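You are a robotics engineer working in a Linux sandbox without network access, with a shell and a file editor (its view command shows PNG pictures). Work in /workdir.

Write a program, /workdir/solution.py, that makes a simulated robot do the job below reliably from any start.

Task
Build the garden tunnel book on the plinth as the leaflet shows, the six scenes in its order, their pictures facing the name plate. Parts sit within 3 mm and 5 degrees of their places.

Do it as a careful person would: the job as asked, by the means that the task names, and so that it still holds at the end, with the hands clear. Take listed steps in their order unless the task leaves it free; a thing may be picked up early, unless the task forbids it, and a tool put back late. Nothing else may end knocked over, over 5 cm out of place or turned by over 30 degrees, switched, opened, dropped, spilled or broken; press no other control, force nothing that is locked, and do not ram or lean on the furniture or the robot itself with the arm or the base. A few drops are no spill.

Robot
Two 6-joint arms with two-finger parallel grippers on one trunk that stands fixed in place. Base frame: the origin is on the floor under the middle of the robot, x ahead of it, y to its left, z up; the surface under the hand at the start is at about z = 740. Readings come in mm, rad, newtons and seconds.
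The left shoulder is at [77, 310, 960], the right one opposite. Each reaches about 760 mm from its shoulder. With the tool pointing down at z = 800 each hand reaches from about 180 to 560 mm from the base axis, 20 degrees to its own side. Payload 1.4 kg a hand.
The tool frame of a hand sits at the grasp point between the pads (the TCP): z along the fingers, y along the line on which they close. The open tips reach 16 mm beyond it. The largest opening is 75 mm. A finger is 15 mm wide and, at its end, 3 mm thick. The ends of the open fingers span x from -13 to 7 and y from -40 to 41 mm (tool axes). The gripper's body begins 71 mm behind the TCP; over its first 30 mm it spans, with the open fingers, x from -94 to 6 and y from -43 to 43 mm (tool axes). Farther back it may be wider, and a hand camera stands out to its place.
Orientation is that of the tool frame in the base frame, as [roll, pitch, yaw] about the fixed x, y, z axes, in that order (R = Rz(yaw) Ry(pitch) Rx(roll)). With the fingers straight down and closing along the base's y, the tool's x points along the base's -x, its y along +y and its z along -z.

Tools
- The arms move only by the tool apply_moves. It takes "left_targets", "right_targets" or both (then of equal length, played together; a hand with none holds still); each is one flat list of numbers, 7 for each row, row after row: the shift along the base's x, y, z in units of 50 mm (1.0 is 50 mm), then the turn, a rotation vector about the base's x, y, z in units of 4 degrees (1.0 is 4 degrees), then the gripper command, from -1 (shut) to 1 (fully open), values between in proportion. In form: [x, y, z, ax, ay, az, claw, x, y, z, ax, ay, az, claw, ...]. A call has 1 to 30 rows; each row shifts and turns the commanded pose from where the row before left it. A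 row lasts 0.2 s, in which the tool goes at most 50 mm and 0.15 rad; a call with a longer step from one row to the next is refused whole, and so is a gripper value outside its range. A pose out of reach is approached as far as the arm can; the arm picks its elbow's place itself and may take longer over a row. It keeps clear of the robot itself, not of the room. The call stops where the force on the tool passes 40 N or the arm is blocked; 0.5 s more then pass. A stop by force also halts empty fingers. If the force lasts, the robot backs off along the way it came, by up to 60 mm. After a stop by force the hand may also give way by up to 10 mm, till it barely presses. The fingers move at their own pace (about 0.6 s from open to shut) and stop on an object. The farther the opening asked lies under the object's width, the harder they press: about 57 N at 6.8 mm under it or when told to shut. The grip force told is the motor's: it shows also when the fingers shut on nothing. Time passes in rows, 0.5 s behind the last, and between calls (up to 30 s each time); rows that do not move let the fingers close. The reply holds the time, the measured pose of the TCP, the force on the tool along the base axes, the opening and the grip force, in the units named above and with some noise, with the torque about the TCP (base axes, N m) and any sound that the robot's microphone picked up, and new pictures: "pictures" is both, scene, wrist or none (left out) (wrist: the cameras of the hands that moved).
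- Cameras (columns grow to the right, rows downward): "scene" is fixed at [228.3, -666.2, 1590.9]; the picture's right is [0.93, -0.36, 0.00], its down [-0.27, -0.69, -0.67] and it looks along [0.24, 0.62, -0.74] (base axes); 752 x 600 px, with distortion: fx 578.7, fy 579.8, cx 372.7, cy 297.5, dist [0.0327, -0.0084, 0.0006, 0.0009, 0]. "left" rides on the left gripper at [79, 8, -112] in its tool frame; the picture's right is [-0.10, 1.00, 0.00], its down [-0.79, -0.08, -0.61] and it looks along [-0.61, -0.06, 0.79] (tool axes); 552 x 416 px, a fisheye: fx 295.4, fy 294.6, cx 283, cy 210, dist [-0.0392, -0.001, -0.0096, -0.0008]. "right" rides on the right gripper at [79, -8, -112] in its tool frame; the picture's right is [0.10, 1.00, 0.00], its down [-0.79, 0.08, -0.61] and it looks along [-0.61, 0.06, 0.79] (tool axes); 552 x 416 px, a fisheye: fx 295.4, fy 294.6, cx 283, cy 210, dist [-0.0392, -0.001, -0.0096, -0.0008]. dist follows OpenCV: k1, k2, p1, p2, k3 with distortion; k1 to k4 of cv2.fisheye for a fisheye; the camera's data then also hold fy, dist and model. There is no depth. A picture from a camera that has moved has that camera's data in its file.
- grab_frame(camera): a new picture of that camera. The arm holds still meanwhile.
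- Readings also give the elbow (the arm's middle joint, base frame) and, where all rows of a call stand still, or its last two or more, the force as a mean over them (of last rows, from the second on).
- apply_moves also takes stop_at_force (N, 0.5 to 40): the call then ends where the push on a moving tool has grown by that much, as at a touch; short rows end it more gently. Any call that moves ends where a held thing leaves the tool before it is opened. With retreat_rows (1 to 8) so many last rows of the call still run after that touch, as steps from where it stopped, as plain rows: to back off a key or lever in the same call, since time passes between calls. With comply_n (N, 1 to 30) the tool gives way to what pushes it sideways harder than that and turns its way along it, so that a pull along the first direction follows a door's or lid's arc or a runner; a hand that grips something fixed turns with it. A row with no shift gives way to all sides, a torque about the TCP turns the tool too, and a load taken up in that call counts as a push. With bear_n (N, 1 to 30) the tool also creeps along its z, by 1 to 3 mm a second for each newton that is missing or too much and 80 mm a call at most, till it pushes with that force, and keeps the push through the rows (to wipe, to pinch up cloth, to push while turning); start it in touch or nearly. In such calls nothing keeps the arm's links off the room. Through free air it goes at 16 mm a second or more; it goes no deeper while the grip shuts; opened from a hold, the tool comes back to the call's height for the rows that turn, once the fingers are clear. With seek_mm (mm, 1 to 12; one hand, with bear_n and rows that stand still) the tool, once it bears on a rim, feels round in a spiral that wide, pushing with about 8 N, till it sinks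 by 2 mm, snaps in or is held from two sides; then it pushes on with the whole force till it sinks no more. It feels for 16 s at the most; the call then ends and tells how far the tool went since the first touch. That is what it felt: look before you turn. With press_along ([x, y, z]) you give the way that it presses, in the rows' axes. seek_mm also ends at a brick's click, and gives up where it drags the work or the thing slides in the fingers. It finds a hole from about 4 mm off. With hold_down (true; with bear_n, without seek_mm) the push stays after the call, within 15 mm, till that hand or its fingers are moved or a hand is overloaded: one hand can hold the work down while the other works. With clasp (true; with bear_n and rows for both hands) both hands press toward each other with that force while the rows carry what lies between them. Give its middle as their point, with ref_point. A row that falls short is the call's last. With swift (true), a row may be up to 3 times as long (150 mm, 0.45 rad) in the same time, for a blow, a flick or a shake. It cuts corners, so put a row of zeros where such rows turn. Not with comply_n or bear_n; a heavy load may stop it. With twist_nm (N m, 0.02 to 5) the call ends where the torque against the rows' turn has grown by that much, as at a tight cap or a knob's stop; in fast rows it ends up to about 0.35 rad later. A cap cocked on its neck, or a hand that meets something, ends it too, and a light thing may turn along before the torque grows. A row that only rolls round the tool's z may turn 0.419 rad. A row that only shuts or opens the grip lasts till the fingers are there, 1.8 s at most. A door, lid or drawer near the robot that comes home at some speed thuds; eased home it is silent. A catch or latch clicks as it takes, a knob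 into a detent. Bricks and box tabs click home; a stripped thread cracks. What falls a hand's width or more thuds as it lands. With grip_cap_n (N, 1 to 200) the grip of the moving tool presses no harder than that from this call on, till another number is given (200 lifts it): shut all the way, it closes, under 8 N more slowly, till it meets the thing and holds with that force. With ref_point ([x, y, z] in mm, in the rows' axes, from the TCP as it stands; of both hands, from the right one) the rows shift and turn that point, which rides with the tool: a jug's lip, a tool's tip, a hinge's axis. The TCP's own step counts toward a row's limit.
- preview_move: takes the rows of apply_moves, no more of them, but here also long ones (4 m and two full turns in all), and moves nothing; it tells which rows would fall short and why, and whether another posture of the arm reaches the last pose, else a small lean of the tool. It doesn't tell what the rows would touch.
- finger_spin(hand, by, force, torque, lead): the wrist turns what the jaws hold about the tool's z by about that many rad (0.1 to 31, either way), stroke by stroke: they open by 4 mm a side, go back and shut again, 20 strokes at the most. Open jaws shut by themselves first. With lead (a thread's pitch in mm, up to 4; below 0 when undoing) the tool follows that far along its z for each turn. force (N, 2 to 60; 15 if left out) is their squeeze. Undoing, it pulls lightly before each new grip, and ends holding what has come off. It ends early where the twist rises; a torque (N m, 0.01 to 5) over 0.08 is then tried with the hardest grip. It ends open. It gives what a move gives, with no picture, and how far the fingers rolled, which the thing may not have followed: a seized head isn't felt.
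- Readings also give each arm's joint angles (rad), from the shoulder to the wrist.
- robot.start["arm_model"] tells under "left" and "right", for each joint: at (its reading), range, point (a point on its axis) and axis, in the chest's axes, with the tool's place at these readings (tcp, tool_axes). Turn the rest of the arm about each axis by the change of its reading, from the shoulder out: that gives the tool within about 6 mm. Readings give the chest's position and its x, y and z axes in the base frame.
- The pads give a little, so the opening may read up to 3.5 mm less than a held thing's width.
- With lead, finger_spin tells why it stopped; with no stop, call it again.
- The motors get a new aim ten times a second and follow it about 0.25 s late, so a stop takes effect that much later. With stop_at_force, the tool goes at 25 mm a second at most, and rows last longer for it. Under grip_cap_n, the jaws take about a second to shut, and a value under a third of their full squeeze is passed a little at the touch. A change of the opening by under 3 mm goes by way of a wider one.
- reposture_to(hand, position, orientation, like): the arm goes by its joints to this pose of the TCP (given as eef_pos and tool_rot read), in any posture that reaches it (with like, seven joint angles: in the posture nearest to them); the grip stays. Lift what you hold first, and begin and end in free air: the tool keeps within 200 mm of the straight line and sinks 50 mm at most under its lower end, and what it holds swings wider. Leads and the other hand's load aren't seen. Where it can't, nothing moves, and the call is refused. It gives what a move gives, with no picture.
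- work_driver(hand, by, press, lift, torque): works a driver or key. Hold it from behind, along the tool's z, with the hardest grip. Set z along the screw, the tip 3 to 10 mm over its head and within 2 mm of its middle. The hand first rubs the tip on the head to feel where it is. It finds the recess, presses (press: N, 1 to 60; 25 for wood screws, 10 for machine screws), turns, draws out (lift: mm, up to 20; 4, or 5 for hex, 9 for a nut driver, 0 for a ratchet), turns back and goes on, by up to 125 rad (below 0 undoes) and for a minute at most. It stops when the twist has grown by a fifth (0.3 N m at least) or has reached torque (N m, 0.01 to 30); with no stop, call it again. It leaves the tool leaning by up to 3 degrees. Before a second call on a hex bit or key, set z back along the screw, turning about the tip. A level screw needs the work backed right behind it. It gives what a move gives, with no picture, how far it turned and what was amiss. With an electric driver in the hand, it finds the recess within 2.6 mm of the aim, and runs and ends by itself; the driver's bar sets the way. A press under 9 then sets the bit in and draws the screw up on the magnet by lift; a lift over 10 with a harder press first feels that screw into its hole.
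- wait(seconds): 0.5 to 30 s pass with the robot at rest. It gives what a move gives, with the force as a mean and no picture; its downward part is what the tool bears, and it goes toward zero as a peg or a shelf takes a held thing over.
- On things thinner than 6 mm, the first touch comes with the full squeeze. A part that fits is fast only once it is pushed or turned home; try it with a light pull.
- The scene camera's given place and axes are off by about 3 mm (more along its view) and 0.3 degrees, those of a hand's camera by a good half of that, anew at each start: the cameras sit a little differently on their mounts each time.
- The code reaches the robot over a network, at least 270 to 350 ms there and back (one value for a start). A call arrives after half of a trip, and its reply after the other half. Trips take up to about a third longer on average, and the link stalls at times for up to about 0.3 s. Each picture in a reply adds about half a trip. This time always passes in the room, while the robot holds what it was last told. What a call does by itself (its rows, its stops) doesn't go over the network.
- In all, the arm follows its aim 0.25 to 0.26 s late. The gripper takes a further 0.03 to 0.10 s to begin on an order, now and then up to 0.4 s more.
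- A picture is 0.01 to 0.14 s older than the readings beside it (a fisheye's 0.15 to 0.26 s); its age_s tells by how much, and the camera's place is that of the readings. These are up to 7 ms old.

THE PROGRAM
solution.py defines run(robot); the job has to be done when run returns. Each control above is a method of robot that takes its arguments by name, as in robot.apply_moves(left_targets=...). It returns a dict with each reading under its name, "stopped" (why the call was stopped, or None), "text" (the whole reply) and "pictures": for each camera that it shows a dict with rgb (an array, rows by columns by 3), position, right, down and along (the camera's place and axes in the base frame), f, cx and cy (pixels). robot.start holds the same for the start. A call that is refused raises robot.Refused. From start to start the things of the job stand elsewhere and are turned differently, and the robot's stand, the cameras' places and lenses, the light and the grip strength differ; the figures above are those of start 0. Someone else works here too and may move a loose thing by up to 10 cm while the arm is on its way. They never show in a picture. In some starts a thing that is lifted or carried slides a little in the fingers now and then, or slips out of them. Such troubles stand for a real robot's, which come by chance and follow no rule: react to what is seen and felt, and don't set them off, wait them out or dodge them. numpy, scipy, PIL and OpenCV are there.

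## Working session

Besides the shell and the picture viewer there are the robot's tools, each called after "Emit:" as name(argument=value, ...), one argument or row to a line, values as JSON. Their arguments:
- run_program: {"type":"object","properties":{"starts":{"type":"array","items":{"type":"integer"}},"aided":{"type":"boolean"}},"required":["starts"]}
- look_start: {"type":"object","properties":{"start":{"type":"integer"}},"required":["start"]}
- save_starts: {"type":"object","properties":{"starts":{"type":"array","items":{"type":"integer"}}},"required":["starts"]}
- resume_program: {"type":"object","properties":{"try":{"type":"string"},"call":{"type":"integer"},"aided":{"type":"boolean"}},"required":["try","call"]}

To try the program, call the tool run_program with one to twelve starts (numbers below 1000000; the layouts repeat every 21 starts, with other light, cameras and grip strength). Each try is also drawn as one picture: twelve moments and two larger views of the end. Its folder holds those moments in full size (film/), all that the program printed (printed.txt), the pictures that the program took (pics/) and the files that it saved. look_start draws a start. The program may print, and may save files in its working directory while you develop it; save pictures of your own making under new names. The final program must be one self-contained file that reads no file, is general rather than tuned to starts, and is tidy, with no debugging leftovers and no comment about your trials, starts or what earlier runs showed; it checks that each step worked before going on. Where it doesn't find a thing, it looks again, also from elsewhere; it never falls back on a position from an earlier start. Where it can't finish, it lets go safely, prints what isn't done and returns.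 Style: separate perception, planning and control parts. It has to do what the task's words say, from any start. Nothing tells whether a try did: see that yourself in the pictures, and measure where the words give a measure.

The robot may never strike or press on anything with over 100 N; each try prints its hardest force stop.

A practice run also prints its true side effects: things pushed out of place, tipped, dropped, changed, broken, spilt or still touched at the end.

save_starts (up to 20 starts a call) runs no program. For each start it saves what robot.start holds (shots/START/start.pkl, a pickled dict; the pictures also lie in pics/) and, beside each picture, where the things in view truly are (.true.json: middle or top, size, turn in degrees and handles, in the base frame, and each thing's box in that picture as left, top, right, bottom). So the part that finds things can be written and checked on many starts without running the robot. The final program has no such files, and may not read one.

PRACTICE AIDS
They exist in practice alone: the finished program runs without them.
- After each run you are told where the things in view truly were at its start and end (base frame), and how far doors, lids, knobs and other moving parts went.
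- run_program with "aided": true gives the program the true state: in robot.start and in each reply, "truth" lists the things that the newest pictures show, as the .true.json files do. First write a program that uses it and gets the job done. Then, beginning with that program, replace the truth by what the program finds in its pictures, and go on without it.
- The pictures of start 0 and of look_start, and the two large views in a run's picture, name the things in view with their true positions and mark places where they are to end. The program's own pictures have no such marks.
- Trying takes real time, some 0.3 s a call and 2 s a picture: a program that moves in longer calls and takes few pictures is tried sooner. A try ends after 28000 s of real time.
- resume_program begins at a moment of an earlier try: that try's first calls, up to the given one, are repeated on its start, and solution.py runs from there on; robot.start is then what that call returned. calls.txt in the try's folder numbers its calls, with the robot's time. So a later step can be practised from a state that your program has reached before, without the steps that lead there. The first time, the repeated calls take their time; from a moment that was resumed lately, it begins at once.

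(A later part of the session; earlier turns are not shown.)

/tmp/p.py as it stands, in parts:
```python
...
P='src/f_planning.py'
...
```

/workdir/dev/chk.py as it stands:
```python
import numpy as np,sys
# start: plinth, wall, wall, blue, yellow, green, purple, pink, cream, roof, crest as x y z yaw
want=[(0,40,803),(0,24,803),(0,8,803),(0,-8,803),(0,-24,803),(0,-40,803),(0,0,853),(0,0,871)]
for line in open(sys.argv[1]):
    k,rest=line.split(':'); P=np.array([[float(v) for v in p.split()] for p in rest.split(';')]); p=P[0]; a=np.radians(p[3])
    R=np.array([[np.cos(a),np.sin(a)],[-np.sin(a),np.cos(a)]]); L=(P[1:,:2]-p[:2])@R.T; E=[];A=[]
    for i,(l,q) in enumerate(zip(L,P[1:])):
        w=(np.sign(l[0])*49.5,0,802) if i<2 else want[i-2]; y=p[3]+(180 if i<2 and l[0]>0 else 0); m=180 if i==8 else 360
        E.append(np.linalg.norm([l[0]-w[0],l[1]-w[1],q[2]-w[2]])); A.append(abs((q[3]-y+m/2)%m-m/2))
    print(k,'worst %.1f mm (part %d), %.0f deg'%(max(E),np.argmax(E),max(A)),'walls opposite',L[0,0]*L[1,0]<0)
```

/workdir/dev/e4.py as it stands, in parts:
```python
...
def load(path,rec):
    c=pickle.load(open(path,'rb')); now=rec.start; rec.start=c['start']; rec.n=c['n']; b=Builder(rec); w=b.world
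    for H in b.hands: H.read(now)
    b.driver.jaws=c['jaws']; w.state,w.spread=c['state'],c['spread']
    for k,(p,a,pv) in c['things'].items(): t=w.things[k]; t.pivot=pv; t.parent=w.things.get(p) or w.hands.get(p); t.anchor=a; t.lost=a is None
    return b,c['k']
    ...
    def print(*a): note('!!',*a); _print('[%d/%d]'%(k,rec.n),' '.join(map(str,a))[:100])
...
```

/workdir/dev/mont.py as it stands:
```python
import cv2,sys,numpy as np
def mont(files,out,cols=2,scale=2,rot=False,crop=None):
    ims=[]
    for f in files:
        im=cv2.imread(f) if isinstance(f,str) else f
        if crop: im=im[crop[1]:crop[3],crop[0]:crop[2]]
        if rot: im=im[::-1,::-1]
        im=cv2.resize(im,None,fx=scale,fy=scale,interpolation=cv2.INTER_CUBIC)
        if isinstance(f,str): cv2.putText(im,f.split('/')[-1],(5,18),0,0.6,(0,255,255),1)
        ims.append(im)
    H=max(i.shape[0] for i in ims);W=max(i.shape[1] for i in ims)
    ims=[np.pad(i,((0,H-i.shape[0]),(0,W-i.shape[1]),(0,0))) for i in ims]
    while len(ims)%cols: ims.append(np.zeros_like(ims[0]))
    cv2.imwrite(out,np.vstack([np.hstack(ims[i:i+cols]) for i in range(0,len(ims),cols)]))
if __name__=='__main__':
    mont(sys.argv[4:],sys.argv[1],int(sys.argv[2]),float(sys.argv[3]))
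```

Emit:
run_program(
  starts=[186,187,188,189,190,191,192,193,4001,5002,6003,7004],
)

```text
start 186: the program ran to its end; ended at 593 s after 366 calls; force stops 0; side effects: none; picture: runs/046_start186/film.png
truly, at the start (base frame, mm): weighted plinth middle [491.0, -69.0, 753.0], turned 10.0 degrees; grooved wall middle [560.0, 333.0, 799.0], turned -98.0 degrees; grooved wall middle [552.0, 278.0, 799.0], turned -98.0 degrees; blue sky scene middle [603.0, 153.0, 786.0], turned -98.0 degrees; yellow cottage scene middle [516.0, 166.0, 786.0], turned -98.0 degrees; green fence scene middle [472.0, 172.0, 786.0], turned -98.0 degrees; purple vine scene middle [510.0, -246.0, 786.0], turned -89.0 degrees; pink blossom scene middle [559.0, 160.0, 786.0], turned -98.0 degrees; cream arch scene middle [576.0, -244.0, 786.0], turned -89.0 degrees; pergola roof middle [471.0, -445.0, 760.0], turned 140.0 degrees; gold crest middle [626.0, -373.0, 772.0], turned -89.0 degrees; board for walls and scenes middle [545.0, 232.0, 751.0], turned -98.0 degrees; board for roof and scenes middle [558.0, -316.0, 750.0], turned -89.0 degrees
truly, at the end (base frame, mm): weighted plinth middle [327.0, -1.0, 753.0], turned -48.0 degrees; grooved wall middle [361.0, -37.0, 802.0], turned 132.0 degrees; grooved wall middle [294.0, 36.0, 802.0], turned -48.0 degrees; blue sky scene middle [357.0, 26.0, 803.0], turned -48.0 degrees; yellow cottage scene middle [345.0, 16.0, 803.0], turned -48.0 degrees; green fence scene middle [333.0, 4.0, 803.0], turned -48.0 degrees; purple vine scene middle [322.0, -6.0, 803.0], turned -48.0 degrees; pink blossom scene middle [310.0, -18.0, 803.0], turned -48.0 degrees; cream arch scene middle [297.0, -27.0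, 803.0], turned -47.0 degrees; pergola roof middle [327.0, -1.0, 853.0], turned -48.0 degrees; gold crest middle [326.0, -1.0, 871.0], turned -48.0 degrees; board for roof and scenes middle [557.0, -317.0, 750.0], turned -89.0 degrees; board for walls and scenes middle [545.0, 232.0, 751.0], turned -98.0 degrees
the plinth has been moved

start 187: the program ran to its end; ended at 648 s after 374 calls; force stops 0; side effects: none; picture: runs/046_start187/film.png
truly, at the start (base frame, mm): weighted plinth middle [425.0, 47.0, 753.0], turned 93.0 degrees; grooved wall middle [530.0, 439.0, 799.0], turned -88.0 degrees; grooved wall middle [532.0, 384.0, 799.0], turned -88.0 degrees; blue sky scene middle [604.0, 270.0, 786.0], turned -88.0 degrees; yellow cottage scene middle [516.0, 267.0, 786.0], turned -88.0 degrees; green fence scene middle [472.0, 266.0, 786.0], turned -88.0 degrees; purple vine scene middle [496.0, -162.0, 786.0], turned -93.0 degrees; pink blossom scene middle [560.0, 269.0, 786.0], turned -88.0 degrees; cream arch scene middle [562.0, -165.0, 786.0], turned -93.0 degrees; pergola roof middle [450.0, -340.0, 760.0], turned -104.0 degrees; gold crest middle [602.0, -297.0, 772.0], turned -93.0 degrees; board for walls and scenes middle [534.0, 338.0, 751.0], turned -88.0 degrees; board for roof and scenes middle [539.0, -236.0, 750.0], turned -93.0 degrees
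truly, at the end (base frame, mm): weighted plinth middle [326.0, 4.0, 753.0], turned 133.0 degrees; grooved wall middle [292.0, 40.0, 802.0], turned -47.0 degrees; grooved wall middle [359.0, -32.0, 802.0], turned 133.0 degrees; blue sky scene middle [296.0, -23.0, 803.0], turned 133.0 degrees; yellow cottage scene middle [308.0, -13.0, 803.0], turned 132.0 degrees; green fence scene middle [320.0, -1.0, 803.0], turned 132.0 degrees; purple vine scene middle [331.0, 10.0, 803.0], turned 132.0 degrees; pink blossom scene middle [343.0, 20.0, 803.0], turned 132.0 degrees; cream arch scene middle [355.0, 32.0, 803.0], turned 132.0 degrees; pergola roof middle [325.0, 4.0, 853.0], turned -47.0 degrees; gold crest middle [326.0, 4.0, 871.0], turned 133.0 degrees; board for walls and scenes middle [534.0, 338.0, 751.0], turned -88.0 degrees; board for roof and scenes middle [539.0, -236.0, 750.0], turned -93.0 degrees

start 188: the program ran to its end; ended at 628 s after 383 calls; force stops 0; side effects: none; picture: runs/046_start188/film.png
truly, at the start (base frame, mm): weighted plinth middle [334.0, -34.0, 753.0], turned -81.0 degrees; grooved wall middle [546.0, 309.0, 799.0], turned -95.0 degrees; grooved wall middle [541.0, 254.0, 799.0], turned -95.0 degrees; blue sky scene middle [599.0, 132.0, 786.0], turned -95.0 degrees; yellow cottage scene middle [512.0, 140.0, 786.0], turned -95.0 degrees; green fence scene middle [468.0, 144.0, 786.0], turned -95.0 degrees; purple vine scene middle [492.0, -235.0, 786.0], turned -88.0 degrees; pink blossom scene middle [555.0, 136.0, 786.0], turned -95.0 degrees; cream arch scene middle [558.0, -233.0, 786.0], turned -88.0 degrees; pergola roof middle [398.0, -228.0, 757.0], turned 68.0 degrees; gold crest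 middle [609.0, -361.0, 772.0], turned -88.0 degrees; board for walls and scenes middle [537.0, 208.0, 751.0], turned -95.0 degrees; board for roof and scenes middle [541.0, -305.0, 750.0], turned -88.0 degrees
truly, at the end (base frame, mm): weighted plinth middle [317.0, 1.0, 753.0], turned -51.0 degrees; grooved wall middle [347.0, -39.0, 802.0], turned 129.0 degrees; grooved wall middle [286.0, 39.0, 802.0], turned -51.0 degrees; blue sky scene middle [348.0, 25.0, 803.0], turned -52.0 degrees; yellow cottage scene middle [336.0, 15.0, 803.0], turned -51.0 degrees; green fence scene middle [323.0, 4.0, 803.0], turned -52.0 degrees; purple vine scene middle [311.0, -5.0, 803.0], turned -51.0 degrees; pink blossom scene middle [298.0, -15.0, 803.0], turned -52.0 degrees; cream arch scene middle [285.0, -25.0, 803.0], turned -52.0 degrees; pergola roof middle [316.0, 0.0, 853.0], turned -51.0 degrees; gold crest middle [316.0, 0.0, 871.0], turned -51.0 degrees; board for roof and scenes middle [541.0, -305.0, 750.0], turned -88.0 degrees; board for walls and scenes middle [536.0, 207.0, 751.0], turned -95.0 degrees

start 189: the program ran to its end; ended at 666 s after 370 calls; force stops 0; side effects: none; picture: runs/046_start189/film.png
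truly, at the start (base frame, mm): weighted plinth middle [371.0, -4.0, 753.0], turned 120.0 degrees; grooved wall middle [535.0, 379.0, 799.0], turned -90.0 degrees; grooved wall middle [535.0, 324.0, 799.0], turned -90.0 degrees; blue sky scene middle [604.0, 207.0, 786.0], turned -90.0 degrees; yellow cottage scene middle [516.0, 208.0, 786.0], turned -90.0 degrees; green fence scene middle [472.0, 208.0, 786.0], turned -90.0 degrees; purple vine scene middle [481.0, -215.0, 786.0], turned -77.0 degrees; pink blossom scene middle [560.0, 208.0, 786.0], turned -90.0 degrees; cream arch scene middle [545.0, -200.0, 786.0], turned -77.0 degrees; pergola roof middle [468.0, -382.0, 760.0], turned 116.0 degrees; gold crest middle [620.0, -315.0, 772.0], turned -77.0 degrees; board for walls and scenes middle [535.0, 278.0, 751.0], turned -90.0 degrees; board for roof and scenes middle [542.0, -274.0, 750.0], turned -77.0 degrees
truly, at the end (base frame, mm): weighted plinth middle [326.0, 2.0, 753.0], turned 131.0 degrees; grooved wall middle [294.0, 39.0, 802.0], turned -49.0 degrees; grooved wall middle [359.0, -36.0, 802.0], turned 131.0 degrees; blue sky scene middle [296.0, -25.0, 803.0], turned 131.0 degrees; yellow cottage scene middle [309.0, -15.0, 803.0], turned 131.0 degrees; green fence scene middle [320.0, -4.0, 803.0], turned 131.0 degrees; purple vine scene middle [333.0, 7.0, 803.0], turned 131.0 degrees; pink blossom scene middle [344.0, 17.0, 803.0], turned 131.0 degrees; cream arch scene middle [357.0, 28.0, 803.0], turned 131.0 degrees; pergola roof middle [326.0, 1.0, 853.0], turned 131.0 degrees; gold crest middle [326.0, 1.0, 871.0], turned 130.0 degrees; board for walls and scenes middle [535.0, 278.0, 751.0], turned -90.0 degrees; board for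 roof and scenes middle [543.0, -274.0, 750.0], turned -77.0 degrees

start 190: the program ran to its end; ended at 628 s after 377 calls; force stops 0; side effects: none; picture: runs/046_start190/film.png
truly, at the start (base frame, mm): weighted plinth middle [354.0, 89.0, 753.0], turned -104.0 degrees; grooved wall middle [543.0, 489.0, 799.0], turned -92.0 degrees; grooved wall middle [541.0, 434.0, 799.0], turned -92.0 degrees; blue sky scene middle [604.0, 315.0, 786.0], turned -92.0 degrees; yellow cottage scene middle [516.0, 319.0, 786.0], turned -92.0 degrees; green fence scene middle [472.0, 320.0, 786.0], turned -92.0 degrees; purple vine scene middle [489.0, -94.0, 786.0], turned -92.0 degrees; pink blossom scene middle [560.0, 317.0, 786.0], turned -92.0 degrees; cream arch scene middle [555.0, -97.0, 786.0], turned -92.0 degrees; pergola roof middle [457.0, -283.0, 760.0], turned -147.0 degrees; gold crest middle [597.0, -228.0, 772.0], turned -92.0 degrees; board for walls and scenes middle [539.0, 388.0, 751.0], turned -92.0 degrees; board for roof and scenes middle [533.0, -168.0, 750.0], turned -92.0 degrees
truly, at the end (base frame, mm): weighted plinth middle [314.0, -1.0, 753.0], turned -51.0 degrees; grooved wall middle [346.0, -39.0, 802.0], turned 129.0 degrees; grooved wall middle [283.0, 38.0, 802.0], turned -51.0 degrees; blue sky scene middle [345.0, 24.0, 803.0], turned -51.0 degrees; yellow cottage scene middle [332.0, 14.0, 803.0], turned -51.0 degrees; green fence scene middle [320.0, 5.0, 803.0], turned -51.0 degrees; purple vine scene middle [309.0, -6.0, 803.0], turned -51.0 degrees; pink blossom scene middle [296.0, -16.0, 803.0], turned -51.0 degrees; cream arch scene middle [284.0, -26.0, 803.0], turned -51.0 degrees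; pergola roof middle [314.0, 0.0, 853.0], turned 129.0 degrees; gold crest middle [315.0, -1.0, 871.0], turned -51.0 degrees; board for walls and scenes middle [539.0, 388.0, 751.0], turned -92.0 degrees; board for roof and scenes middle [533.0, -168.0, 750.0], turned -92.0 degrees

start 191: the program ran to its end; ended at 722 s after 417 calls; force stops 0; side effects: none; picture: runs/046_start191/film.png
truly, at the start (base frame, mm): weighted plinth middle [589.0, -8.0, 753.0], turned -92.0 degrees; grooved wall middle [530.0, 332.0, 799.0], turned -90.0 degrees; grooved wall middle [530.0, 277.0, 799.0], turned -90.0 degrees; blue sky scene middle [598.0, 160.0, 786.0], turned -90.0 degrees; yellow cottage scene middle [510.0, 160.0, 786.0], turned -90.0 degrees; green fence scene middle [466.0, 160.0, 786.0], turned -90.0 degrees; purple vine scene middle [484.0, -248.0, 786.0], turned -90.0 degrees; pink blossom scene middle [554.0, 160.0, 786.0], turned -90.0 degrees; cream arch scene middle [550.0, -248.0, 786.0], turned -90.0 degrees; pergola roof middle [371.0, -24.0, 751.0], turned 37.0 degrees; gold crest middle [596.0, -378.0, 772.0], turned -90.0 degrees; board for roof and scenes middle [530.0, -320.0, 750.0], turned -90.0 degrees; board for walls and scenes middle [530.0, 230.0, 751.0], turned -90.0 degrees
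truly, at the end (base frame, mm): weighted plinth middle [326.0, -29.0, 753.0], turned -52.0 degrees; grooved wall middle [357.0, -68.0, 802.0], turned 128.0 degrees; grooved wall middle [295.0, 10.0, 802.0], turned -52.0 degrees; blue sky scene middle [358.0, -4.0, 803.0], turned -52.0 degrees; yellow cottage scene middle [345.0, -15.0, 803.0], turned -51.0 degrees; green fence scene middle [333.0, -25.0, 803.0], turned -51.0 degrees; purple vine scene middle [320.0, -33.0, 803.0], turned -52.0 degrees; pink blossom scene middle [308.0, -45.0, 803.0], turned -52.0 degrees; cream arch scene middle [294.0, -54.0, 803.0], turned -52.0 degrees; pergola roof middle [325.0, -29.0, 853.0], turned -52.0 degrees; gold crest middle [326.0, -30.0, 871.0], turned -52.0 degrees; board for roof and scenes middle [530.0, -320.0, 750.0], turned -90.0 degrees; board for walls and scenes middle [530.0, 230.0, 751.0], turned -90.0 degrees
the left arm has stopped: stopped in row 1 (left hand): the held thing left the tool; the commanded pose is now the measured one

start 192: the program ran to its end; ended at 651 s after 392 calls; force stops 0; side effects: none; picture: runs/046_start192/film.png
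truly, at the start (base frame, mm): weighted plinth middle [546.0, -30.0, 753.0], turned 95.0 degrees; grooved wall middle [536.0, 365.0, 799.0], turned -95.0 degrees; grooved wall middle [532.0, 310.0, 799.0], turned -95.0 degrees; blue sky scene middle [590.0, 189.0, 786.0], turned -95.0 degrees; yellow cottage scene middle [502.0, 196.0, 786.0], turned -95.0 degrees; green fence scene middle [459.0, 199.0, 786.0], turned -95.0 degrees; purple vine scene middle [484.0, -198.0, 786.0], turned -90.0 degrees; pink blossom scene middle [546.0, 192.0, 786.0], turned -95.0 degrees; cream arch scene middle [550.0, -198.0, 786.0], turned -90.0 degrees; pergola roof middle [512.0, -375.0, 760.0], turned 83.0 degrees; gold crest middle [596.0, -328.0, 772.0], turned -90.0 degrees; board for walls and scenes middle [528.0, 264.0, 751.0], turned -95.0 degrees; board for roof and scenes middle [530.0, -270.0, 750.0], turned -90.0 degrees
truly, at the end (base frame, mm): weighted plinth middle [327.0, -2.0, 753.0], turned 130.0 degrees; grooved wall middle [296.0, 36.0, 802.0], turned -50.0 degrees; grooved wall middle [359.0, -40.0, 802.0], turned 130.0 degrees; blue sky scene middle [297.0, -28.0, 803.0], turned 130.0 degrees; yellow cottage scene middle [309.0, -17.0, 803.0], turned 130.0 degrees; green fence scene middle [321.0, -7.0, 803.0], turned 130.0 degrees; purple vine scene middle [334.0, 3.0, 803.0], turned 130.0 degrees; pink blossom scene middle [346.0, 13.0, 803.0], turned 130.0 degrees; cream arch scene middle [358.0, 24.0, 803.0], turned 130.0 degrees; pergola roof middle [327.0, -2.0, 853.0], turned 130.0 degrees; gold crest middle [327.0, -2.0, 871.0], turned 130.0 degrees; board for walls and scenes middle [528.0, 264.0, 751.0], turned -95.0 degrees; board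 for roof and scenes middle [530.0, -270.0, 750.0], turned -90.0 degrees

start 193: the program ran to its end; ended at 655 s after 376 calls; force stops 0; side effects: none; picture: runs/046_start193/film.png
truly, at the start (base frame, mm): weighted plinth middle [455.0, 12.0, 753.0], turned 131.0 degrees; grooved wall middle [549.0, 375.0, 799.0], turned -94.0 degrees; grooved wall middle [545.0, 320.0, 799.0], turned -94.0 degrees; blue sky scene middle [605.0, 199.0, 786.0], turned -94.0 degrees; yellow cottage scene middle [517.0, 205.0, 786.0], turned -94.0 degrees; green fence scene middle [473.0, 209.0, 786.0], turned -94.0 degrees; purple vine scene middle [480.0, -209.0, 786.0], turned -82.0 degrees; pink blossom scene middle [561.0, 202.0, 786.0], turned -94.0 degrees; cream arch scene middle [545.0, -199.0, 786.0], turned -82.0 degrees; pergola roof middle [462.0, -389.0, 760.0], turned -146.0 degrees; gold crest middle [610.0, -321.0, 772.0], turned -82.0 degrees; board for walls and scenes middle [542.0, 274.0, 751.0], turned -94.0 degrees; board for roof and scenes middle [536.0, -273.0, 750.0], turned -82.0 degrees
truly, at the end (base frame, mm): weighted plinth middle [328.0, 4.0, 753.0], turned 133.0 degrees; grooved wall middle [295.0, 40.0, 802.0], turned -47.0 degrees; grooved wall middle [363.0, -32.0, 802.0], turned 133.0 degrees; blue sky scene middle [300.0, -24.0, 803.0], turned 133.0 degrees; yellow cottage scene middle [312.0, -14.0, 803.0], turned 133.0 degrees; green fence scene middle [323.0, -2.0, 803.0], turned 133.0 degrees; purple vine scene middle [335.0, 9.0, 803.0], turned 133.0 degrees; pink blossom scene middle [346.0, 20.0, 803.0], turned 133.0 degrees; cream arch scene middle [358.0, 31.0, 803.0], turned 133.0 degrees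; pergola roof middle [329.0, 4.0, 853.0], turned -47.0 degrees; gold crest middle [329.0, 4.0, 871.0], turned 133.0 degrees; board for roof and scenes middle [536.0, -273.0, 750.0], turned -82.0 degrees; board for walls and scenes middle [542.0, 274.0, 751.0], turned -94.0 degrees

start 4001: the program ran to its end; ended at 692 s after 386 calls; force stops 0; side effects: none; picture: runs/046_start4001/film.png
truly, at the start (base frame, mm): weighted plinth middle [513.0, 73.0, 753.0], turned 79.0 degrees; grooved wall middle [538.0, 420.0, 799.0], turned -91.0 degrees; grooved wall middle [537.0, 365.0, 799.0], turned -91.0 degrees; blue sky scene middle [604.0, 247.0, 786.0], turned -91.0 degrees; yellow cottage scene middle [516.0, 248.0, 786.0], turned -91.0 degrees; green fence scene middle [472.0, 249.0, 786.0], turned -91.0 degrees; purple vine scene middle [512.0, -137.0, 786.0], turned -97.0 degrees; pink blossom scene middle [560.0, 248.0, 786.0], turned -91.0 degrees; cream arch scene middle [578.0, -145.0, 786.0], turned -97.0 degrees; pergola roof middle [431.0, -133.0, 757.0], turned 91.0 degrees; gold crest middle [608.0, -280.0, 772.0], turned -97.0 degrees; board for walls and scenes middle [537.0, 318.0, 751.0], turned -91.0 degrees; board for roof and scenes middle [550.0, -214.0, 750.0], turned -97.0 degrees
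truly, at the end (base frame, mm): weighted plinth middle [314.0, 25.0, 753.0], turned 133.0 degrees; grooved wall middle [281.0, 61.0, 802.0], turned -47.0 degrees; grooved wall middle [348.0, -12.0, 802.0], turned 133.0 degrees; blue sky scene middle [285.0, -2.0, 803.0], turned 133.0 degrees; yellow cottage scene middle [297.0, 8.0, 803.0], turned 133.0 degrees; green fence scene middle [309.0, 19.0, 803.0], turned 133.0 degrees; purple vine scene middle [320.0, 30.0, 803.0], turned 133.0 degrees; pink blossom scene middle [332.0, 41.0, 803.0], turned 133.0 degrees; cream arch scene middle [344.0, 52.0, 803.0], turned 133.0 degrees; pergola roof middle [315.0, 24.0, 853.0], turned 133.0 degrees; gold crest middle [315.0, 24.0, 871.0], turned 133.0 degrees; board for walls and scenes middle [537.0, 318.0, 751.0], turned -91.0 degrees; board for roof and scenes middle [549.0, -214.0, 750.0], turned -97.0 degrees
the left arm has stopped: stopped in row 30 (left hand): the held thing left the tool; the commanded pose is now the measured one
the plinth has been moved

start 5002: the program ran to its end; ended at 632 s after 379 calls; force stops 0; side effects: none; picture: runs/046_start5002/film.png
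truly, at the start (base frame, mm): weighted plinth middle [455.0, 12.0, 753.0], turned 131.0 degrees; grooved wall middle [549.0, 375.0, 799.0], turned -94.0 degrees; grooved wall middle [545.0, 320.0, 799.0], turned -94.0 degrees; blue sky scene middle [605.0, 199.0, 786.0], turned -94.0 degrees; yellow cottage scene middle [517.0, 205.0, 786.0], turned -94.0 degrees; green fence scene middle [473.0, 208.0, 786.0], turned -94.0 degrees; purple vine scene middle [480.0, -209.0, 786.0], turned -82.0 degrees; pink blossom scene middle [561.0, 202.0, 786.0], turned -94.0 degrees; cream arch scene middle [545.0, -199.0, 786.0], turned -82.0 degrees; pergola roof middle [462.0, -389.0, 760.0], turned -146.0 degrees; gold crest middle [610.0, -321.0, 772.0], turned -82.0 degrees; board for walls and scenes middle [542.0, 274.0, 751.0], turned -94.0 degrees; board for roof and scenes middle [536.0, -273.0, 750.0], turned -82.0 degrees
truly, at the end (base frame, mm): weighted plinth middle [323.0, 7.0, 753.0], turned 133.0 degrees; grooved wall middle [289.0, 43.0, 802.0], turned -47.0 degrees; grooved wall middle [357.0, -29.0, 802.0], turned 133.0 degrees; blue sky scene middle [295.0, -21.0, 803.0], turned 133.0 degrees; yellow cottage scene middle [306.0, -10.0, 803.0], turned 133.0 degrees; green fence scene middle [317.0, 2.0, 803.0], turned 133.0 degrees; purple vine scene middle [330.0, 12.0, 803.0], turned 133.0 degrees; pink blossom scene middle [341.0, 23.0, 803.0], turned 133.0 degrees; cream arch scene middle [353.0, 34.0, 803.0], turned 133.0 degrees; pergola roof middle [323.0, 7.0, 853.0], turned -47.0 degrees; gold crest middle [324.0, 7.0, 871.0], turned 133.0 degrees; board for roof and scenes middle [536.0, -273.0, 750.0], turned -82.0 degrees; board for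 walls and scenes middle [542.0, 274.0, 751.0], turned -94.0 degrees

start 6003: the program ran to its end; ended at 625 s after 383 calls; force stops 0; side effects: none; picture: runs/046_start6003/film.png
truly, at the start (base frame, mm): weighted plinth middle [491.0, -69.0, 753.0], turned 10.0 degrees; grooved wall middle [560.0, 333.0, 799.0], turned -98.0 degrees; grooved wall middle [552.0, 278.0, 799.0], turned -98.0 degrees; blue sky scene middle [603.0, 153.0, 786.0], turned -98.0 degrees; yellow cottage scene middle [516.0, 166.0, 786.0], turned -98.0 degrees; green fence scene middle [472.0, 172.0, 786.0], turned -98.0 degrees; purple vine scene middle [510.0, -246.0, 786.0], turned -89.0 degrees; pink blossom scene middle [559.0, 160.0, 786.0], turned -98.0 degrees; cream arch scene middle [576.0, -244.0, 786.0], turned -89.0 degrees; pergola roof middle [471.0, -445.0, 760.0], turned 140.0 degrees; gold crest middle [626.0, -373.0, 772.0], turned -89.0 degrees; board for walls and scenes middle [545.0, 232.0, 751.0], turned -98.0 degrees; board for roof and scenes middle [558.0, -316.0, 750.0], turned -89.0 degrees
truly, at the end (base frame, mm): weighted plinth middle [331.0, 0.0, 753.0], turned -47.0 degrees; grooved wall middle [365.0, -36.0, 802.0], turned 133.0 degrees; grooved wall middle [297.0, 36.0, 802.0], turned -47.0 degrees; blue sky scene middle [361.0, 27.0, 803.0], turned -47.0 degrees; yellow cottage scene middle [349.0, 16.0, 803.0], turned -47.0 degrees; green fence scene middle [337.0, 5.0, 803.0], turned -47.0 degrees; purple vine scene middle [325.0, -5.0, 803.0], turned -47.0 degrees; pink blossom scene middle [314.0, -17.0, 803.0], turned -47.0 degrees; cream arch scene middle [302.0, -27.0, 803.0], turned -47.0 degrees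; pergola roof middle [331.0, 0.0, 853.0], turned -47.0 degrees; gold crest middle [330.0, 1.0, 871.0], turned -47.0 degrees; board for roof and scenes middle [557.0, -317.0, 750.0], turned -89.0 degrees; board for walls and scenes middle [545.0, 232.0, 751.0], turned -98.0 degrees
the right hand has not got to its place

start 7004: the program ran to its end; ended at 664 s after 384 calls; force stops 0; side effects: none; picture: runs/046_start7004/film.png
truly, at the start (base frame, mm): weighted plinth middle [513.0, 73.0, 753.0], turned 80.0 degrees; grooved wall middle [538.0, 420.0, 799.0], turned -91.0 degrees; grooved wall middle [537.0, 365.0, 799.0], turned -91.0 degrees; blue sky scene middle [604.0, 247.0, 786.0], turned -91.0 degrees; yellow cottage scene middle [516.0, 249.0, 786.0], turned -91.0 degrees; green fence scene middle [472.0, 249.0, 786.0], turned -91.0 degrees; purple vine scene middle [512.0, -137.0, 786.0], turned -97.0 degrees; pink blossom scene middle [560.0, 248.0, 786.0], turned -91.0 degrees; cream arch scene middle [578.0, -145.0, 786.0], turned -97.0 degrees; pergola roof middle [431.0, -133.0, 757.0], turned 91.0 degrees; gold crest middle [608.0, -280.0, 772.0], turned -97.0 degrees; board for walls and scenes middle [537.0, 318.0, 751.0], turned -91.0 degrees; board for roof and scenes middle [550.0, -214.0, 750.0], turned -97.0 degrees
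truly, at the end (base frame, mm): weighted plinth middle [313.0, 23.0, 753.0], turned 133.0 degrees; grooved wall middle [279.0, 59.0, 802.0], turned -47.0 degrees; grooved wall middle [346.0, -14.0, 802.0], turned 132.0 degrees; blue sky scene middle [283.0, -4.0, 803.0], turned 132.0 degrees; yellow cottage scene middle [295.0, 6.0, 803.0], turned 132.0 degrees; green fence scene middle [307.0, 17.0, 803.0], turned 132.0 degrees; purple vine scene middle [319.0, 28.0, 803.0], turned 132.0 degrees; pink blossom scene middle [331.0, 38.0, 803.0], turned 133.0 degrees; cream arch scene middle [342.0, 51.0, 803.0], turned 132.0 degrees; pergola roof middle [312.0, 23.0, 853.0], turned 133.0 degrees; gold crest middle [312.0, 23.0, 871.0], turned 132.0 degrees; board for walls and scenes middle [537.0, 318.0, 751.0], turned -91.0 degrees; board for roof and scenes middle [550.0, -214.0, 750.0], turned -97.0 degrees
```

```bash
cd /workdir && cat > dev/end46.txt <<'EOF'
186: 327 -1 753 -48; 361 -37 802 132; 294 36 802 -48; 357 26 803 -48; 345 16 803 -48; 333 4 803 -48; 322 -6 803 -48; 310 -18 803 -48; 297 -27 803 -47; 327 -1 853 -48; 326 -1 871 -48
187: 326 4 753 133; 292 40 802 -47; 359 -32 802 133; 296 -23 803 133; 308 -13 803 132; 320 -1 803 132; 331 10 803 132; 343 20 803 132; 355 32 803 132; 325 4 853 -47; 326 4 871 133
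188: 317 1 753 -51; 347 -39 802 129; 286 39 802 -51; 348 25 803 -52; 336 15 803 -51; 323 4 803 -52; 311 -5 803 -51; 298 -15 803 -52; 285 -25 803 -52; 316 0 853 -51; 316 0 871 -51
189: 326 2 753 131; 294 39 802 -49; 359 -36 802 131; 296 -25 803 131; 309 -15 803 131; 320 -4 803 131; 333 7 803 131; 344 17 803 131; 357 28 803 131; 326 1 853 131; 326 1 871 130
190: 314 -1 753 -51; 346 -39 802 129; 283 38 802 -51; 345 24 803 -51; 332 14 803 -51; 320 5 803 -51; 309 -6 803 -51; 296 -16 803 -51; 284 -26 803 -51; 314 0 853 129; 315 -1 871 -51
191: 326 -29 753 -52; 357 -68 802 128; 295 10 802 -52; 358 -4 803 -52; 345 -15 803 -51; 333 -25 803 -51; 320 -33 803 -52; 308 -45 803 -52; 294 -54 803 -52; 325 -29 853 -52; 326 -30 871 -52
192: 327 -2 753 130; 296 36 802 -50; 359 -40 802 130; 297 -28 803 130; 309 -17 803 130; 321 -7 803 130; 334 3 803 130; 346 13 803 130; 358 24 803 130; 327 -2 853 130; 327 -2 871 130
193: 328 4 753 133; 295 40 802 -47; 363 -32 802 133; 300 -24 803 133; 312 -14 803 133; 323 -2 803 133; 335 9 803 133; 346 20 803 133; 358 31 803 133; 329 4 853 -47; 329 4 871 133
4001: 314 25 753 133; 281 61 802 -47; 348 -12 802 133; 285 -2 803 133; 297 8 803 133; 309 19 803 133; 320 30 803 133; 332 41 803 133; 344 52 803 133; 315 24 853 133; 315 24 871 133
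5002: 323 7 753 133; 289 43 802 -47; 357 -29 802 133; 295 -21 803 133; 306 -10 803 133; 317 2 803 133; 330 12 803 133; 341 23 803 133; 353 34 803 133; 323 7 853 -47; 324 7 871 133
6003: 331 0 753 -47; 365 -36 802 133; 297 36 802 -47; 361 27 803 -47; 349 16 803 -47; 337 5 803 -47; 325 -5 803 -47; 314 -17 803 -47; 302 -27 803 -47; 331 0 853 -47; 330 1 871 -47
7004: 313 23 753 133; 279 59 802 -47; 346 -14 802 132; 283 -4 803 132; 295 6 803 132; 307 17 803 132; 319 28 803 132; 331 38 803 133; 342 51 803 132; 312 23 853 133; 312 23 871 132
EOF
python dev/chk.py dev/end46.txt; python - <<'EOF'
import glob,json,numpy as np
for run,n in (('046_start6003',60),('044_start185',45),('046_start191',100),('046_start4001',60)):
    L=[l.split() for l in open('runs/%s/calls.txt'%run)]; P=sorted(glob.glob('runs/%s/pics/*.json'%run)); P=[p for p in P if 'true' not in p and '/000_' not in p]; i=0; p=0; out=[]
    for l in L[:n]:
        t=float(l[1])
        if l[3][0]=='g':
            d=json.load(open(P[i])); out.append('[%s %d,%d,%d]'%(P[i].split('_')[-1][0],*d['position'])); i+=1
        else: out.append('%s:%.1f'%(l[0],t-p))
        p=t
    print(run,' '.join(out),'\n')
EOF
```

```text
186 worst 1.3 mm (part 6), 1 deg walls opposite True
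187 worst 1.0 mm (part 5), 1 deg walls opposite True
188 worst 2.0 mm (part 4), 1 deg walls opposite True
189 worst 1.7 mm (part 3), 1 deg walls opposite True
190 worst 1.2 mm (part 5), 0 deg walls opposite True
191 worst 1.5 mm (part 6), 1 deg walls opposite True
192 worst 0.9 mm (part 5), 0 deg walls opposite True
193 worst 2.3 mm (part 3), 0 deg walls opposite True
4001 worst 1.4 mm (part 8), 0 deg walls opposite True
5002 worst 1.4 mm (part 2), 0 deg walls opposite True
6003 worst 1.4 mm (part 9), 0 deg walls opposite True
7004 worst 1.4 mm (part 6), 1 deg walls opposite True
046_start6003 1:2.9 [l 459,423,1052] 3:7.8 [l 377,291,1049] 5:6.8 [l 392,151,1052] 7:4.0 [r 458,-424,1055] 9:4.7 [r 373,-285,1044] 11:4.3 12:3.3 [r 395,-147,1048] 14:5.2 [r 433,-152,906] 16:1.7 [r 435,-152,893] 18:1.6 [r 434,-154,882] 20:1.8 21:1.4 22:6.1 23:1.2 24:1.3 25:1.5 26:1.4 [r 213,-3,945] 28:1.9 29:3.1 [r 250,-214,896] 31:4.5 [l 448,291,975] 33:1.8 34:2.0 [l 451,294,912] 36:2.1 37:1.4 38:1.3 39:1.2 [l 449,294,926] 41:6.7 42:1.6 [l 441,293,1023] 44:4.2 [l 215,-32,1042] 46:3.2 47:5.2 [r 413,-216,902] [l 220,-33,946] 50:2.7 [r 413,-216,902] [l 221,-32,938] 53:2.4 [r 413,-216,902] [l 220,-34,933] 56:2.1 [r 413,-216,902] [l 220,-34,933] 59:2.8 [r 413,-216,902] 

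044_start185 1:3.2 [l 456,420,1051] 3:12.3 [l 381,289,1055] 5:8.1 [l 400,149,1054] 7:6.5 [r 457,-420,1053] 9:5.6 [r 374,-290,1044] 11:4.1 12:3.2 [r 401,-149,1052] 14:8.3 15:5.7 [l 409,18,910] 17:2.0 [l 409,15,895] 19:1.9 [l 410,12,896] 21:1.9 [l 407,13,894] 23:1.8 [l 410,12,897] 25:1.8 [l 408,13,887] 27:1.8 28:1.5 29:1.7 30:3.5 31:1.3 32:1.3 33:1.9 34:1.5 [l 347,89,958] 36:6.1 37:4.1 [r 249,-213,894] 39:5.5 [l 458,321,985] 41:2.4 42:2.1 [l 460,323,913] 44:2.4 45:1.4 

046_start191 1:2.9 [l 456,420,1052] 3:9.8 [l 382,294,1051] 5:5.2 [l 398,157,1051] 7:4.4 [r 454,-422,1052] 9:4.0 [r 390,-282,1054] 11:3.8 12:3.1 [r 408,-140,1031] 14:5.4 15:4.4 [l 295,-79,911] 17:2.0 18:1.5 [l 296,-77,871] 20:1.8 21:1.5 22:1.6 23:1.3 [l 293,-79,892] 25:2.3 26:1.2 27:1.8 28:3.9 29:2.9 [r 263,-100,1072] 31:5.3 32:4.5 [l 296,-85,911] 34:1.8 35:1.5 [l 298,-84,871] 37:2.0 38:1.5 39:1.3 [l 299,-84,890] 41:2.5 42:2.8 43:2.4 44:5.3 [r 371,-24,861] [l 239,182,880] 47:1.9 [r 371,-24,861] [l 239,183,872] 50:1.7 [r 371,-24,861] [l 242,183,870] 53:1.6 [r 371,-24,861] [l 240,183,870] 56:1.8 [r 370,-24,861] [l 240,183,867] 59:1.9 60:1.3 [r 370,-24,860] 62:4.6 63:1.6 64:4.9 [r 456,-75,855] 66:1.8 [r 459,-72,841] 68:1.7 [r 458,-73,831] 70:2.0 71:1.7 72:7.0 73:1.1 74:1.4 75:1.3 76:1.5 77:1.5 [r 267,-165,906] 79:2.2 80:2.7 [r 247,-255,893] 82:4.3 [l 428,283,986] 84:1.8 85:2.1 [l 432,284,915] 87:1.8 88:1.5 89:1.2 90:1.4 [l 432,285,931] 92:5.4 93:1.8 [l 427,283,1035] 95:4.1 [l 219,-45,1046] 97:3.1 98:5.2 [r 413,-251,897] [l 222,-47,950] 

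046_start4001 1:2.9 [l 456,421,1053] 3:8.8 [l 377,289,1048] 5:4.8 [l 405,150,1053] 7:4.8 [r 456,-421,1054] 9:3.9 [r 379,-299,1046] 11:3.8 12:3.1 [r 408,-150,1050] 14:5.4 15:4.0 [l 426,163,892] 17:1.8 [l 426,164,880] 19:1.8 [l 426,164,868] 21:2.0 22:1.4 23:7.3 24:1.5 25:1.4 26:10.1 27:2.2 [l 442,14,911] 29:10.9 30:2.2 [l 320,-33,909] 32:1.8 [l 320,-31,898] 34:1.7 [l 322,-33,886] 36:2.0 37:1.4 38:3.8 39:1.5 40:1.2 41:1.8 42:1.5 [l 283,-78,950] 44:4.8 45:4.2 [r 249,-196,895] 47:4.2 [l 435,377,985] 49:1.7 50:2.1 [l 436,376,910] 52:2.0 53:1.3 54:1.2 [l 437,377,928] 56:6.2 57:1.7 [l 430,374,1029] 59:6.2 [l 424,44,1039] 
```

```bash
cd /workdir && python - <<'EOF'
import glob,json,numpy as np
for run in ('046_start6003','046_start186','044_start185'):
    L=[l.split() for l in open('runs/%s/calls.txt'%run)]; P=sorted(glob.glob('runs/%s/pics/*.json'%run)); P=[p for p in P if 'true' not in p and '/000_' not in p]; i=0; p=0; out=[]; last={}; moves=[]
    for l in L:
        t=float(l[1])
        if l[3][0]=='g':
            if i>=len(P): break
            d=json.load(open(P[i])); s=P[i].split('_')[-1][0]; q=np.array(d['position']); i+=1
            if np.linalg.norm(q-last.get(s,q*0))>150 and int(l[0])>60:
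                if s=='r': out.append(' '.join(moves[-6:])+' [%s %d,%d,%d]'%(s,*q))
            last[s]=q
            if s=='r': moves=[]
        else: moves.append('%s:%.0f'%(l[0],t-p))
        p=t
    print(run,len(P),sum(l[3][0]=='g' for l in L)); print('\n'.join(out))
EOF
python dev/mont.py dev/v/m191.png 3 0.8 $(ls runs/046_start191/pics/*.png | grep -v /000_ | sed -n 9,11p) 
```

```text
046_start6003 174 174
107:1 108:1 110:2 111:3 112:2 113:3 [r 263,-240,976]
201:7 [r 486,-145,960]
210:4 211:2 212:3 213:2 214:5 [r 244,70,1032]
242:1 244:4 245:2 246:3 247:2 248:4 [r 216,-286,978]
270:4 271:4 272:5 [r 554,-156,969]
282:2 283:3 284:2 285:4 [r 226,38,1038]
305:3 306:5 [r 385,-391,906]
315:5 316:2 317:7 318:2 319:4 [r 392,-66,991]
334:2 335:1 337:6 [r 597,-467,943]
348:2 349:4 350:2 [r 380,-56,1027]
374:2 375:2 377:5 378:3 [r 248,-218,984]
046_start186 162 162
77:1 79:5 80:2 82:6 84:4 85:4 [r 409,-322,899]
109:1 110:1 112:2 113:3 114:2 115:3 [r 260,-236,975]
201:7 [r 488,-141,962]
211:4 212:2 213:3 214:2 215:5 [r 240,70,1030]
243:1 245:4 246:2 247:3 248:2 249:4 [r 209,-285,975]
268:5 269:6 [r 549,-155,969]
278:2 279:3 280:2 281:4 [r 224,42,1039]
300:3 301:5 [r 383,-391,905]
310:5 311:2 312:7 313:2 314:4 [r 384,-67,990]
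326:2 327:1 329:6 [r 596,-464,939]
340:2 341:4 342:2 [r 379,-60,1025]
357:2 358:2 360:5 361:3 [r 245,-215,985]
044_start185 167 167
112:2 114:6 115:2 116:5 117:2 118:4 [r 201,-289,977]
204:5 205:6 [r 455,-149,953]
244:2 245:1 247:2 248:4 249:2 250:4 [r 248,-246,974]
269:4 270:5 [r 532,-146,953]
281:4 282:2 283:7 284:1 285:2 286:4 [r 421,-32,1025]
308:2 309:4 [r 427,-454,914]
318:2 319:3 320:2 321:2 [r 393,-58,990]
336:2 337:1 339:3 340:5 [r 605,-448,950]
351:2 352:6 353:2 354:2 [r 256,59,1034]
369:2 370:2 372:6 373:5 [r 247,-213,984]
```

View /workdir/dev/v/m191.png

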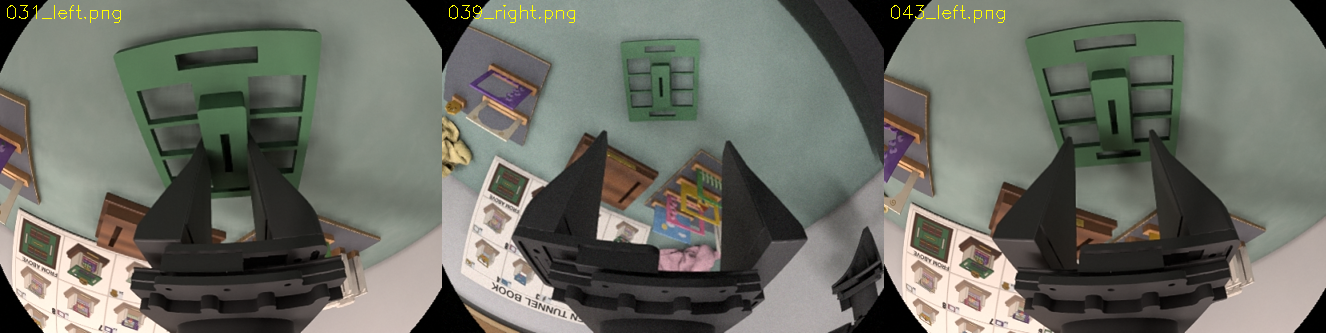

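```bash
cd /workdir && python - <<'EOF'
import glob,json,numpy as np
for run,a in (('046_start6003',240),('046_start186',241),('044_start185',236)):
    L=[l.split() for l in open('runs/%s/calls.txt'%run)]; P=sorted(glob.glob('runs/%s/pics/*.json'%run)); P=[p for p in P if 'true' not in p and '/000_' not in p]; i=0; p=0; out=[]
    for l in L:
        t=float(l[1])
        if l[3][0]=='g':
            d=json.load(open(P[i])); s=P[i].split('_')[-1][0]; i+=1; o='L' if s=='l' else 'R%d'%d['position'][2]
        else: o='%s:%.0f'%(l[0],t-p) if t-p>2.9 else '.'
        if int(l[0])>=a: out.append(o)
        p=t
    print(run,' '.join(out),'\n')
EOF
```

```text
046_start6003 . . . L 244:4 . 246:3 . 248:4 R978 L . R978 L . R978 L . R978 L . R978 L 263:3 R978 L . . R978 L 270:4 271:4 272:5 R969 . R957 . R934 278:4 . . R955 . 283:3 . 285:4 L R1038 . L R1031 . L R1027 . L R1011 297:3 L R951 . . . L R994 305:3 306:5 R906 . . R870 . . . R887 315:5 . 317:7 . 319:4 L R991 . L R982 . L R978 . L R968 . L R966 . . L 337:6 R943 . . R907 . . . . . R922 . 349:4 . L R1027 . L R1017 . L R1012 . L R1013 . L R1010 . L R1013 . L R1000 . L R993 . . L 377:5 378:3 R984 380:4 381:4 L 383:5 

046_start186 . . . L 245:4 . 247:3 . 249:4 R975 L . R975 L . R975 L . R975 L 261:3 R975 L . . R975 L 268:5 269:6 R969 . . R932 274:4 . . R951 . 279:3 . 281:4 L R1039 . L R1027 . L R1028 . L R1013 293:3 L R948 . . L R993 . 301:5 R905 . . R868 . . . R888 310:5 . 312:7 . 314:4 L R990 . L R982 . L R972 . L R968 . . L 329:6 R939 . . R903 . . . . . R920 . 341:4 . L R1025 . L R1014 . L R1010 . L R997 . L R992 . . L 360:5 361:3 R985 363:4 364:5 L 366:5 

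044_start185 R980 237:8 238:7 L . . L 243:3 . . L . 248:4 . 250:4 R974 L . R974 L . R974 L 259:3 R974 L 262:4 R974 L . . R974 L 269:4 270:5 R953 . R936 . R921 . . . . R933 281:4 . 283:7 . . 286:4 L R1025 . L R1020 . L R1016 . L R1014 . L R1004 301:3 L R937 . . L R981 . 309:4 R914 . . R871 . . . R890 . 319:3 . . L R990 . L R981 . L R978 . L R969 . L R965 . . L . 340:5 R950 . . R909 . 346:3 . . . R926 . 352:6 . . L R1034 . L R1022 . L R1021 . L R1009 . L R1003 . . L 372:6 373:5 R984 375:4 376:5 L 378:6 
```

```bash
cd /workdir && python - <<'EOF'
import glob,json,numpy as np
for run,a in (('046_start6003',240),('046_start186',241),('044_start185',236),('045_start185',236)):
    L=[l.split() for l in open('runs/%s/calls.txt'%run)]; P=sorted(glob.glob('runs/%s/pics/*.json'%run)); P=[p for p in P if 'true' not in p and '/000_' not in p]; i=0; p=0; out=[]
    for l in L:
        t=float(l[1])
        if l[3][0]=='g':
            d=json.load(open(P[i])); s=P[i].split('_')[-1][0]; i+=1; o='L' if s=='l' else 'R'
        else: o='%s:%.0f'%(l[0],t-p) if t-p>2.9 else '.'
        if int(l[0])<a: out.append(o)
        p=t
    print(run,' '.join(out),'\n')
EOF
```

```text
046_start6003 . L 3:8 L 5:7 L 7:4 R 9:5 R 11:4 12:3 R 14:5 R . R . R . . 22:6 . . . . R . 29:3 R 31:4 L . . L . . . . L 41:7 . L 44:4 L 46:3 47:5 R L . R L . R L . R L . R L . R L . . R 68:6 L . . L . . . L 77:6 . L 80:6 L 82:3 83:4 R L . R L 89:3 R L . R L . . R . 99:3 L . . L . . . . . L . . . . R L . R L . R L . R L 125:3 R L . . R L . 133:3 L . . L . . . . L . . . R L . R L . R L . R L . R L 160:3 R L . . R L . 168:3 L . . L . . . . L 178:4 . . . 182:4 R L . R L . R L . R L 194:3 R L . . R L 201:7 R . . R 206:3 . . R 210:4 . 212:3 . 214:5 L R . L R . L R . L R 226:3 L R . . L R 233:4 L . . L . . 

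046_start186 . L 3:9 L 5:6 L 7:5 R 9:4 R 11:4 12:3 R 14:5 R 16:6 R . R . R . . . 25:6 . . . . R . 32:3 R 34:4 L . . L . . . . L 44:4 L 46:4 L 48:3 R L . R L . R L . R L . R L . R L . . R 69:6 L . . L . . . . L 79:5 . L 82:6 L 84:4 85:4 R L . R L 91:3 R L . R L . . R . 101:3 L . . L . . . . . L . . . . R L . R L . R L . R L 127:3 R L . . . R L . 136:3 L . . L . . . . L . . . R L . R L . R L . R L 160:3 R L . . R L 167:3 168:3 L . . L . . . . L 178:4 . . . 182:4 R L . R L . R L . R L 194:3 R L . . R L 201:7 R . . R . . . . R 211:4 . 213:3 . 215:5 L R . L R . L R . L R 227:3 L R . . L R 234:4 L . . L . . 

044_start185 1:3 L 3:12 L 5:8 L 7:6 R 9:6 R 11:4 12:3 R 14:8 15:6 L . L . L . L . L . L . . . 30:4 . . . . L 36:6 37:4 R 39:6 L . . L . . . . L 49:7 . L 52:7 L 54:4 55:5 R L 58:3 R L 61:4 R L 64:3 R L 67:4 . R 70:8 L . . L . . . L 79:4 L 81:5 L 83:4 . R L 87:4 R L . R L 93:4 R L 96:3 R L 99:4 . R 102:4 103:3 L . . L . . . . . L 114:6 . 116:5 . 118:4 R L . R L . R L . R L . R L 133:3 R L . . . R L 141:3 142:5 L . . L . . . . L . 153:5 . . R L 158:3 R L . R L 164:4 R L 167:5 R L . . . R L 175:3 176:5 L . . L . . . L . 186:5 . R L 190:4 R L 193:4 R L 196:4 R L 199:3 . . R L 204:5 205:6 R . . R . . . R . 215:7 . . 218:4 L R . L R . L R . L R 230:4 L R . . L 

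045_start185 1:3 L 3:10 L 5:7 L 7:6 R 9:5 R 11:4 12:3 R 14:6 15:6 L . L . L . . 23:4 . . . L 28:6 29:4 R 31:4 L . . L 36:3 . . . L 41:6 . L 44:7 L 46:3 47:5 R L . R L . R L 56:3 R L . R L . . R 65:7 L . . L . . . . L 75:3 L 77:4 L 79:3 . R L . R L . R L 89:3 R L . R L . . R 98:7 99:3 L . . L . . . . . L . 111:4 . 113:4 R L . R L . R L . R L 125:3 R L . . R L . 133:5 L . . L . . . L . 143:5 . R L . R L 150:3 R L 153:4 R L . . . R L . 162:5 L . . L . . . L . 172:5 . . R L 177:3 R L . R L 183:3 R L 186:4 R L . . . R L 
```

```bash
cd /workdir && cat > solution.py <<'EOF'
def run(robot):
    print(robot.start["text"])
EOF
```

```text
(no output)
```

Emit:
resume_program(
  try="046_start6003",
  call=271,
)

```text
start 6003: the program ran to its end; ended at 447 s after 0 calls; force stops 0; side effects: none; picture: runs/047_start6003/film.png
truly, at the start (base frame, mm): weighted plinth middle [491.0, -69.0, 753.0], turned 10.0 degrees; grooved wall middle [560.0, 333.0, 799.0], turned -98.0 degrees; grooved wall middle [552.0, 278.0, 799.0], turned -98.0 degrees; blue sky scene middle [603.0, 153.0, 786.0], turned -98.0 degrees; yellow cottage scene middle [516.0, 166.0, 786.0], turned -98.0 degrees; green fence scene middle [472.0, 172.0, 786.0], turned -98.0 degrees; purple vine scene middle [510.0, -246.0, 786.0], turned -89.0 degrees; pink blossom scene middle [559.0, 160.0, 786.0], turned -98.0 degrees; cream arch scene middle [576.0, -244.0, 786.0], turned -89.0 degrees; pergola roof middle [471.0, -445.0, 760.0], turned 140.0 degrees; gold crest middle [626.0, -373.0, 772.0], turned -89.0 degrees; board for walls and scenes middle [545.0, 232.0, 751.0], turned -98.0 degrees; board for roof and scenes middle [558.0, -316.0, 750.0], turned -89.0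 degrees
truly, at the end (base frame, mm): weighted plinth middle [331.0, 0.0, 753.0], turned -47.0 degrees; grooved wall middle [364.0, -36.0, 802.0], turned 133.0 degrees; grooved wall middle [297.0, 36.0, 802.0], turned -47.0 degrees; blue sky scene middle [361.0, 27.0, 803.0], turned -47.0 degrees; yellow cottage scene middle [349.0, 16.0, 803.0], turned -47.0 degrees; green fence scene middle [337.0, 5.0, 803.0], turned -47.0 degrees; purple vine scene middle [325.0, -5.0, 803.0], turned -47.0 degrees; pink blossom scene middle [314.0, -17.0, 803.0], turned -47.0 degrees; cream arch scene middle [576.0, -244.0, 786.0], turned -89.0 degrees; pergola roof middle [471.0, -445.0, 760.0], turned 140.0 degrees; gold crest middle [626.0, -373.0, 772.0], turned -89.0 degrees; board for walls and scenes middle [545.0, 232.0, 751.0], turned -98.0 degrees; board for roof and scenes middle [558.0, -316.0, 750.0], turned -89.0 degrees
time_s: 446.9
left_eef_pos: [276.0, 358.5, 953.7]
left_tool_rot: [3.131, 0.042, -3.065]
left_ft_force: [2.5, 2.0, 0.1]
left_wrist_torque: [0.03, -0.05, -0.02]
left_opening: 8.6
left_gripper_force: 0.1
left_joint angles: [-0.232, -0.052, 0.0, 1.976, 1.175, 1.574, -0.155]
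left_elbow: [65.8, 300.9, 1224.1]
right_eef_pos: [326.4, -155.4, 992.1]
right_tool_rot: [2.773, 0.581, -2.745]
right_ft_force: [0.8, 0.3, -0.1]
right_wrist_torque: [0.02, 0.01, 0.0]
right_opening: 20.2
right_gripper_force: 0.0
right_joint angles: [0.281, -0.211, 0.0, 2.058, 0.754, 1.141, -0.105]
right_elbow: [26.0, -310.0, 1218.1]
left joints allow a turn about the tool's z of: [1.92, -2.269]
chest position: [-0.0, -0.0, 960.1]
chest axes: [[1.0, 0.0, 0.0], [0.0, 1.0, 0.0], [0.0, 0.0, 1.0]]
```

```bash
cd /workdir && cp dev/final_c.py solution.py
```

```text
(no output)
```

```bash
cd /workdir && sed -n 268,274p runs/046_start6003/calls.txt; cat > solution.py <<'EOF'
def run(robot):
    print({k: v for k, v in robot.start.items() if k not in ("text", "pictures", "arm_model") and not k.startswith(("left", "chest"))})
    r = robot.apply_moves(right_targets=[0, 0, 0, 0, 0, 0, -0.46] * 5)
    print(r["right_eef_pos"], r["right_tool_rot"], r["stopped"], r["text"].split("\n")[0])
EOF
```

```text
268 437.6 s grab_frame
269 438.8 s grab_frame
270 442.5 s apply_moves
271 446.9 s apply_moves
272 452.1 s apply_moves
273 452.4 s grab_frame
274 454.8 s apply_moves
```

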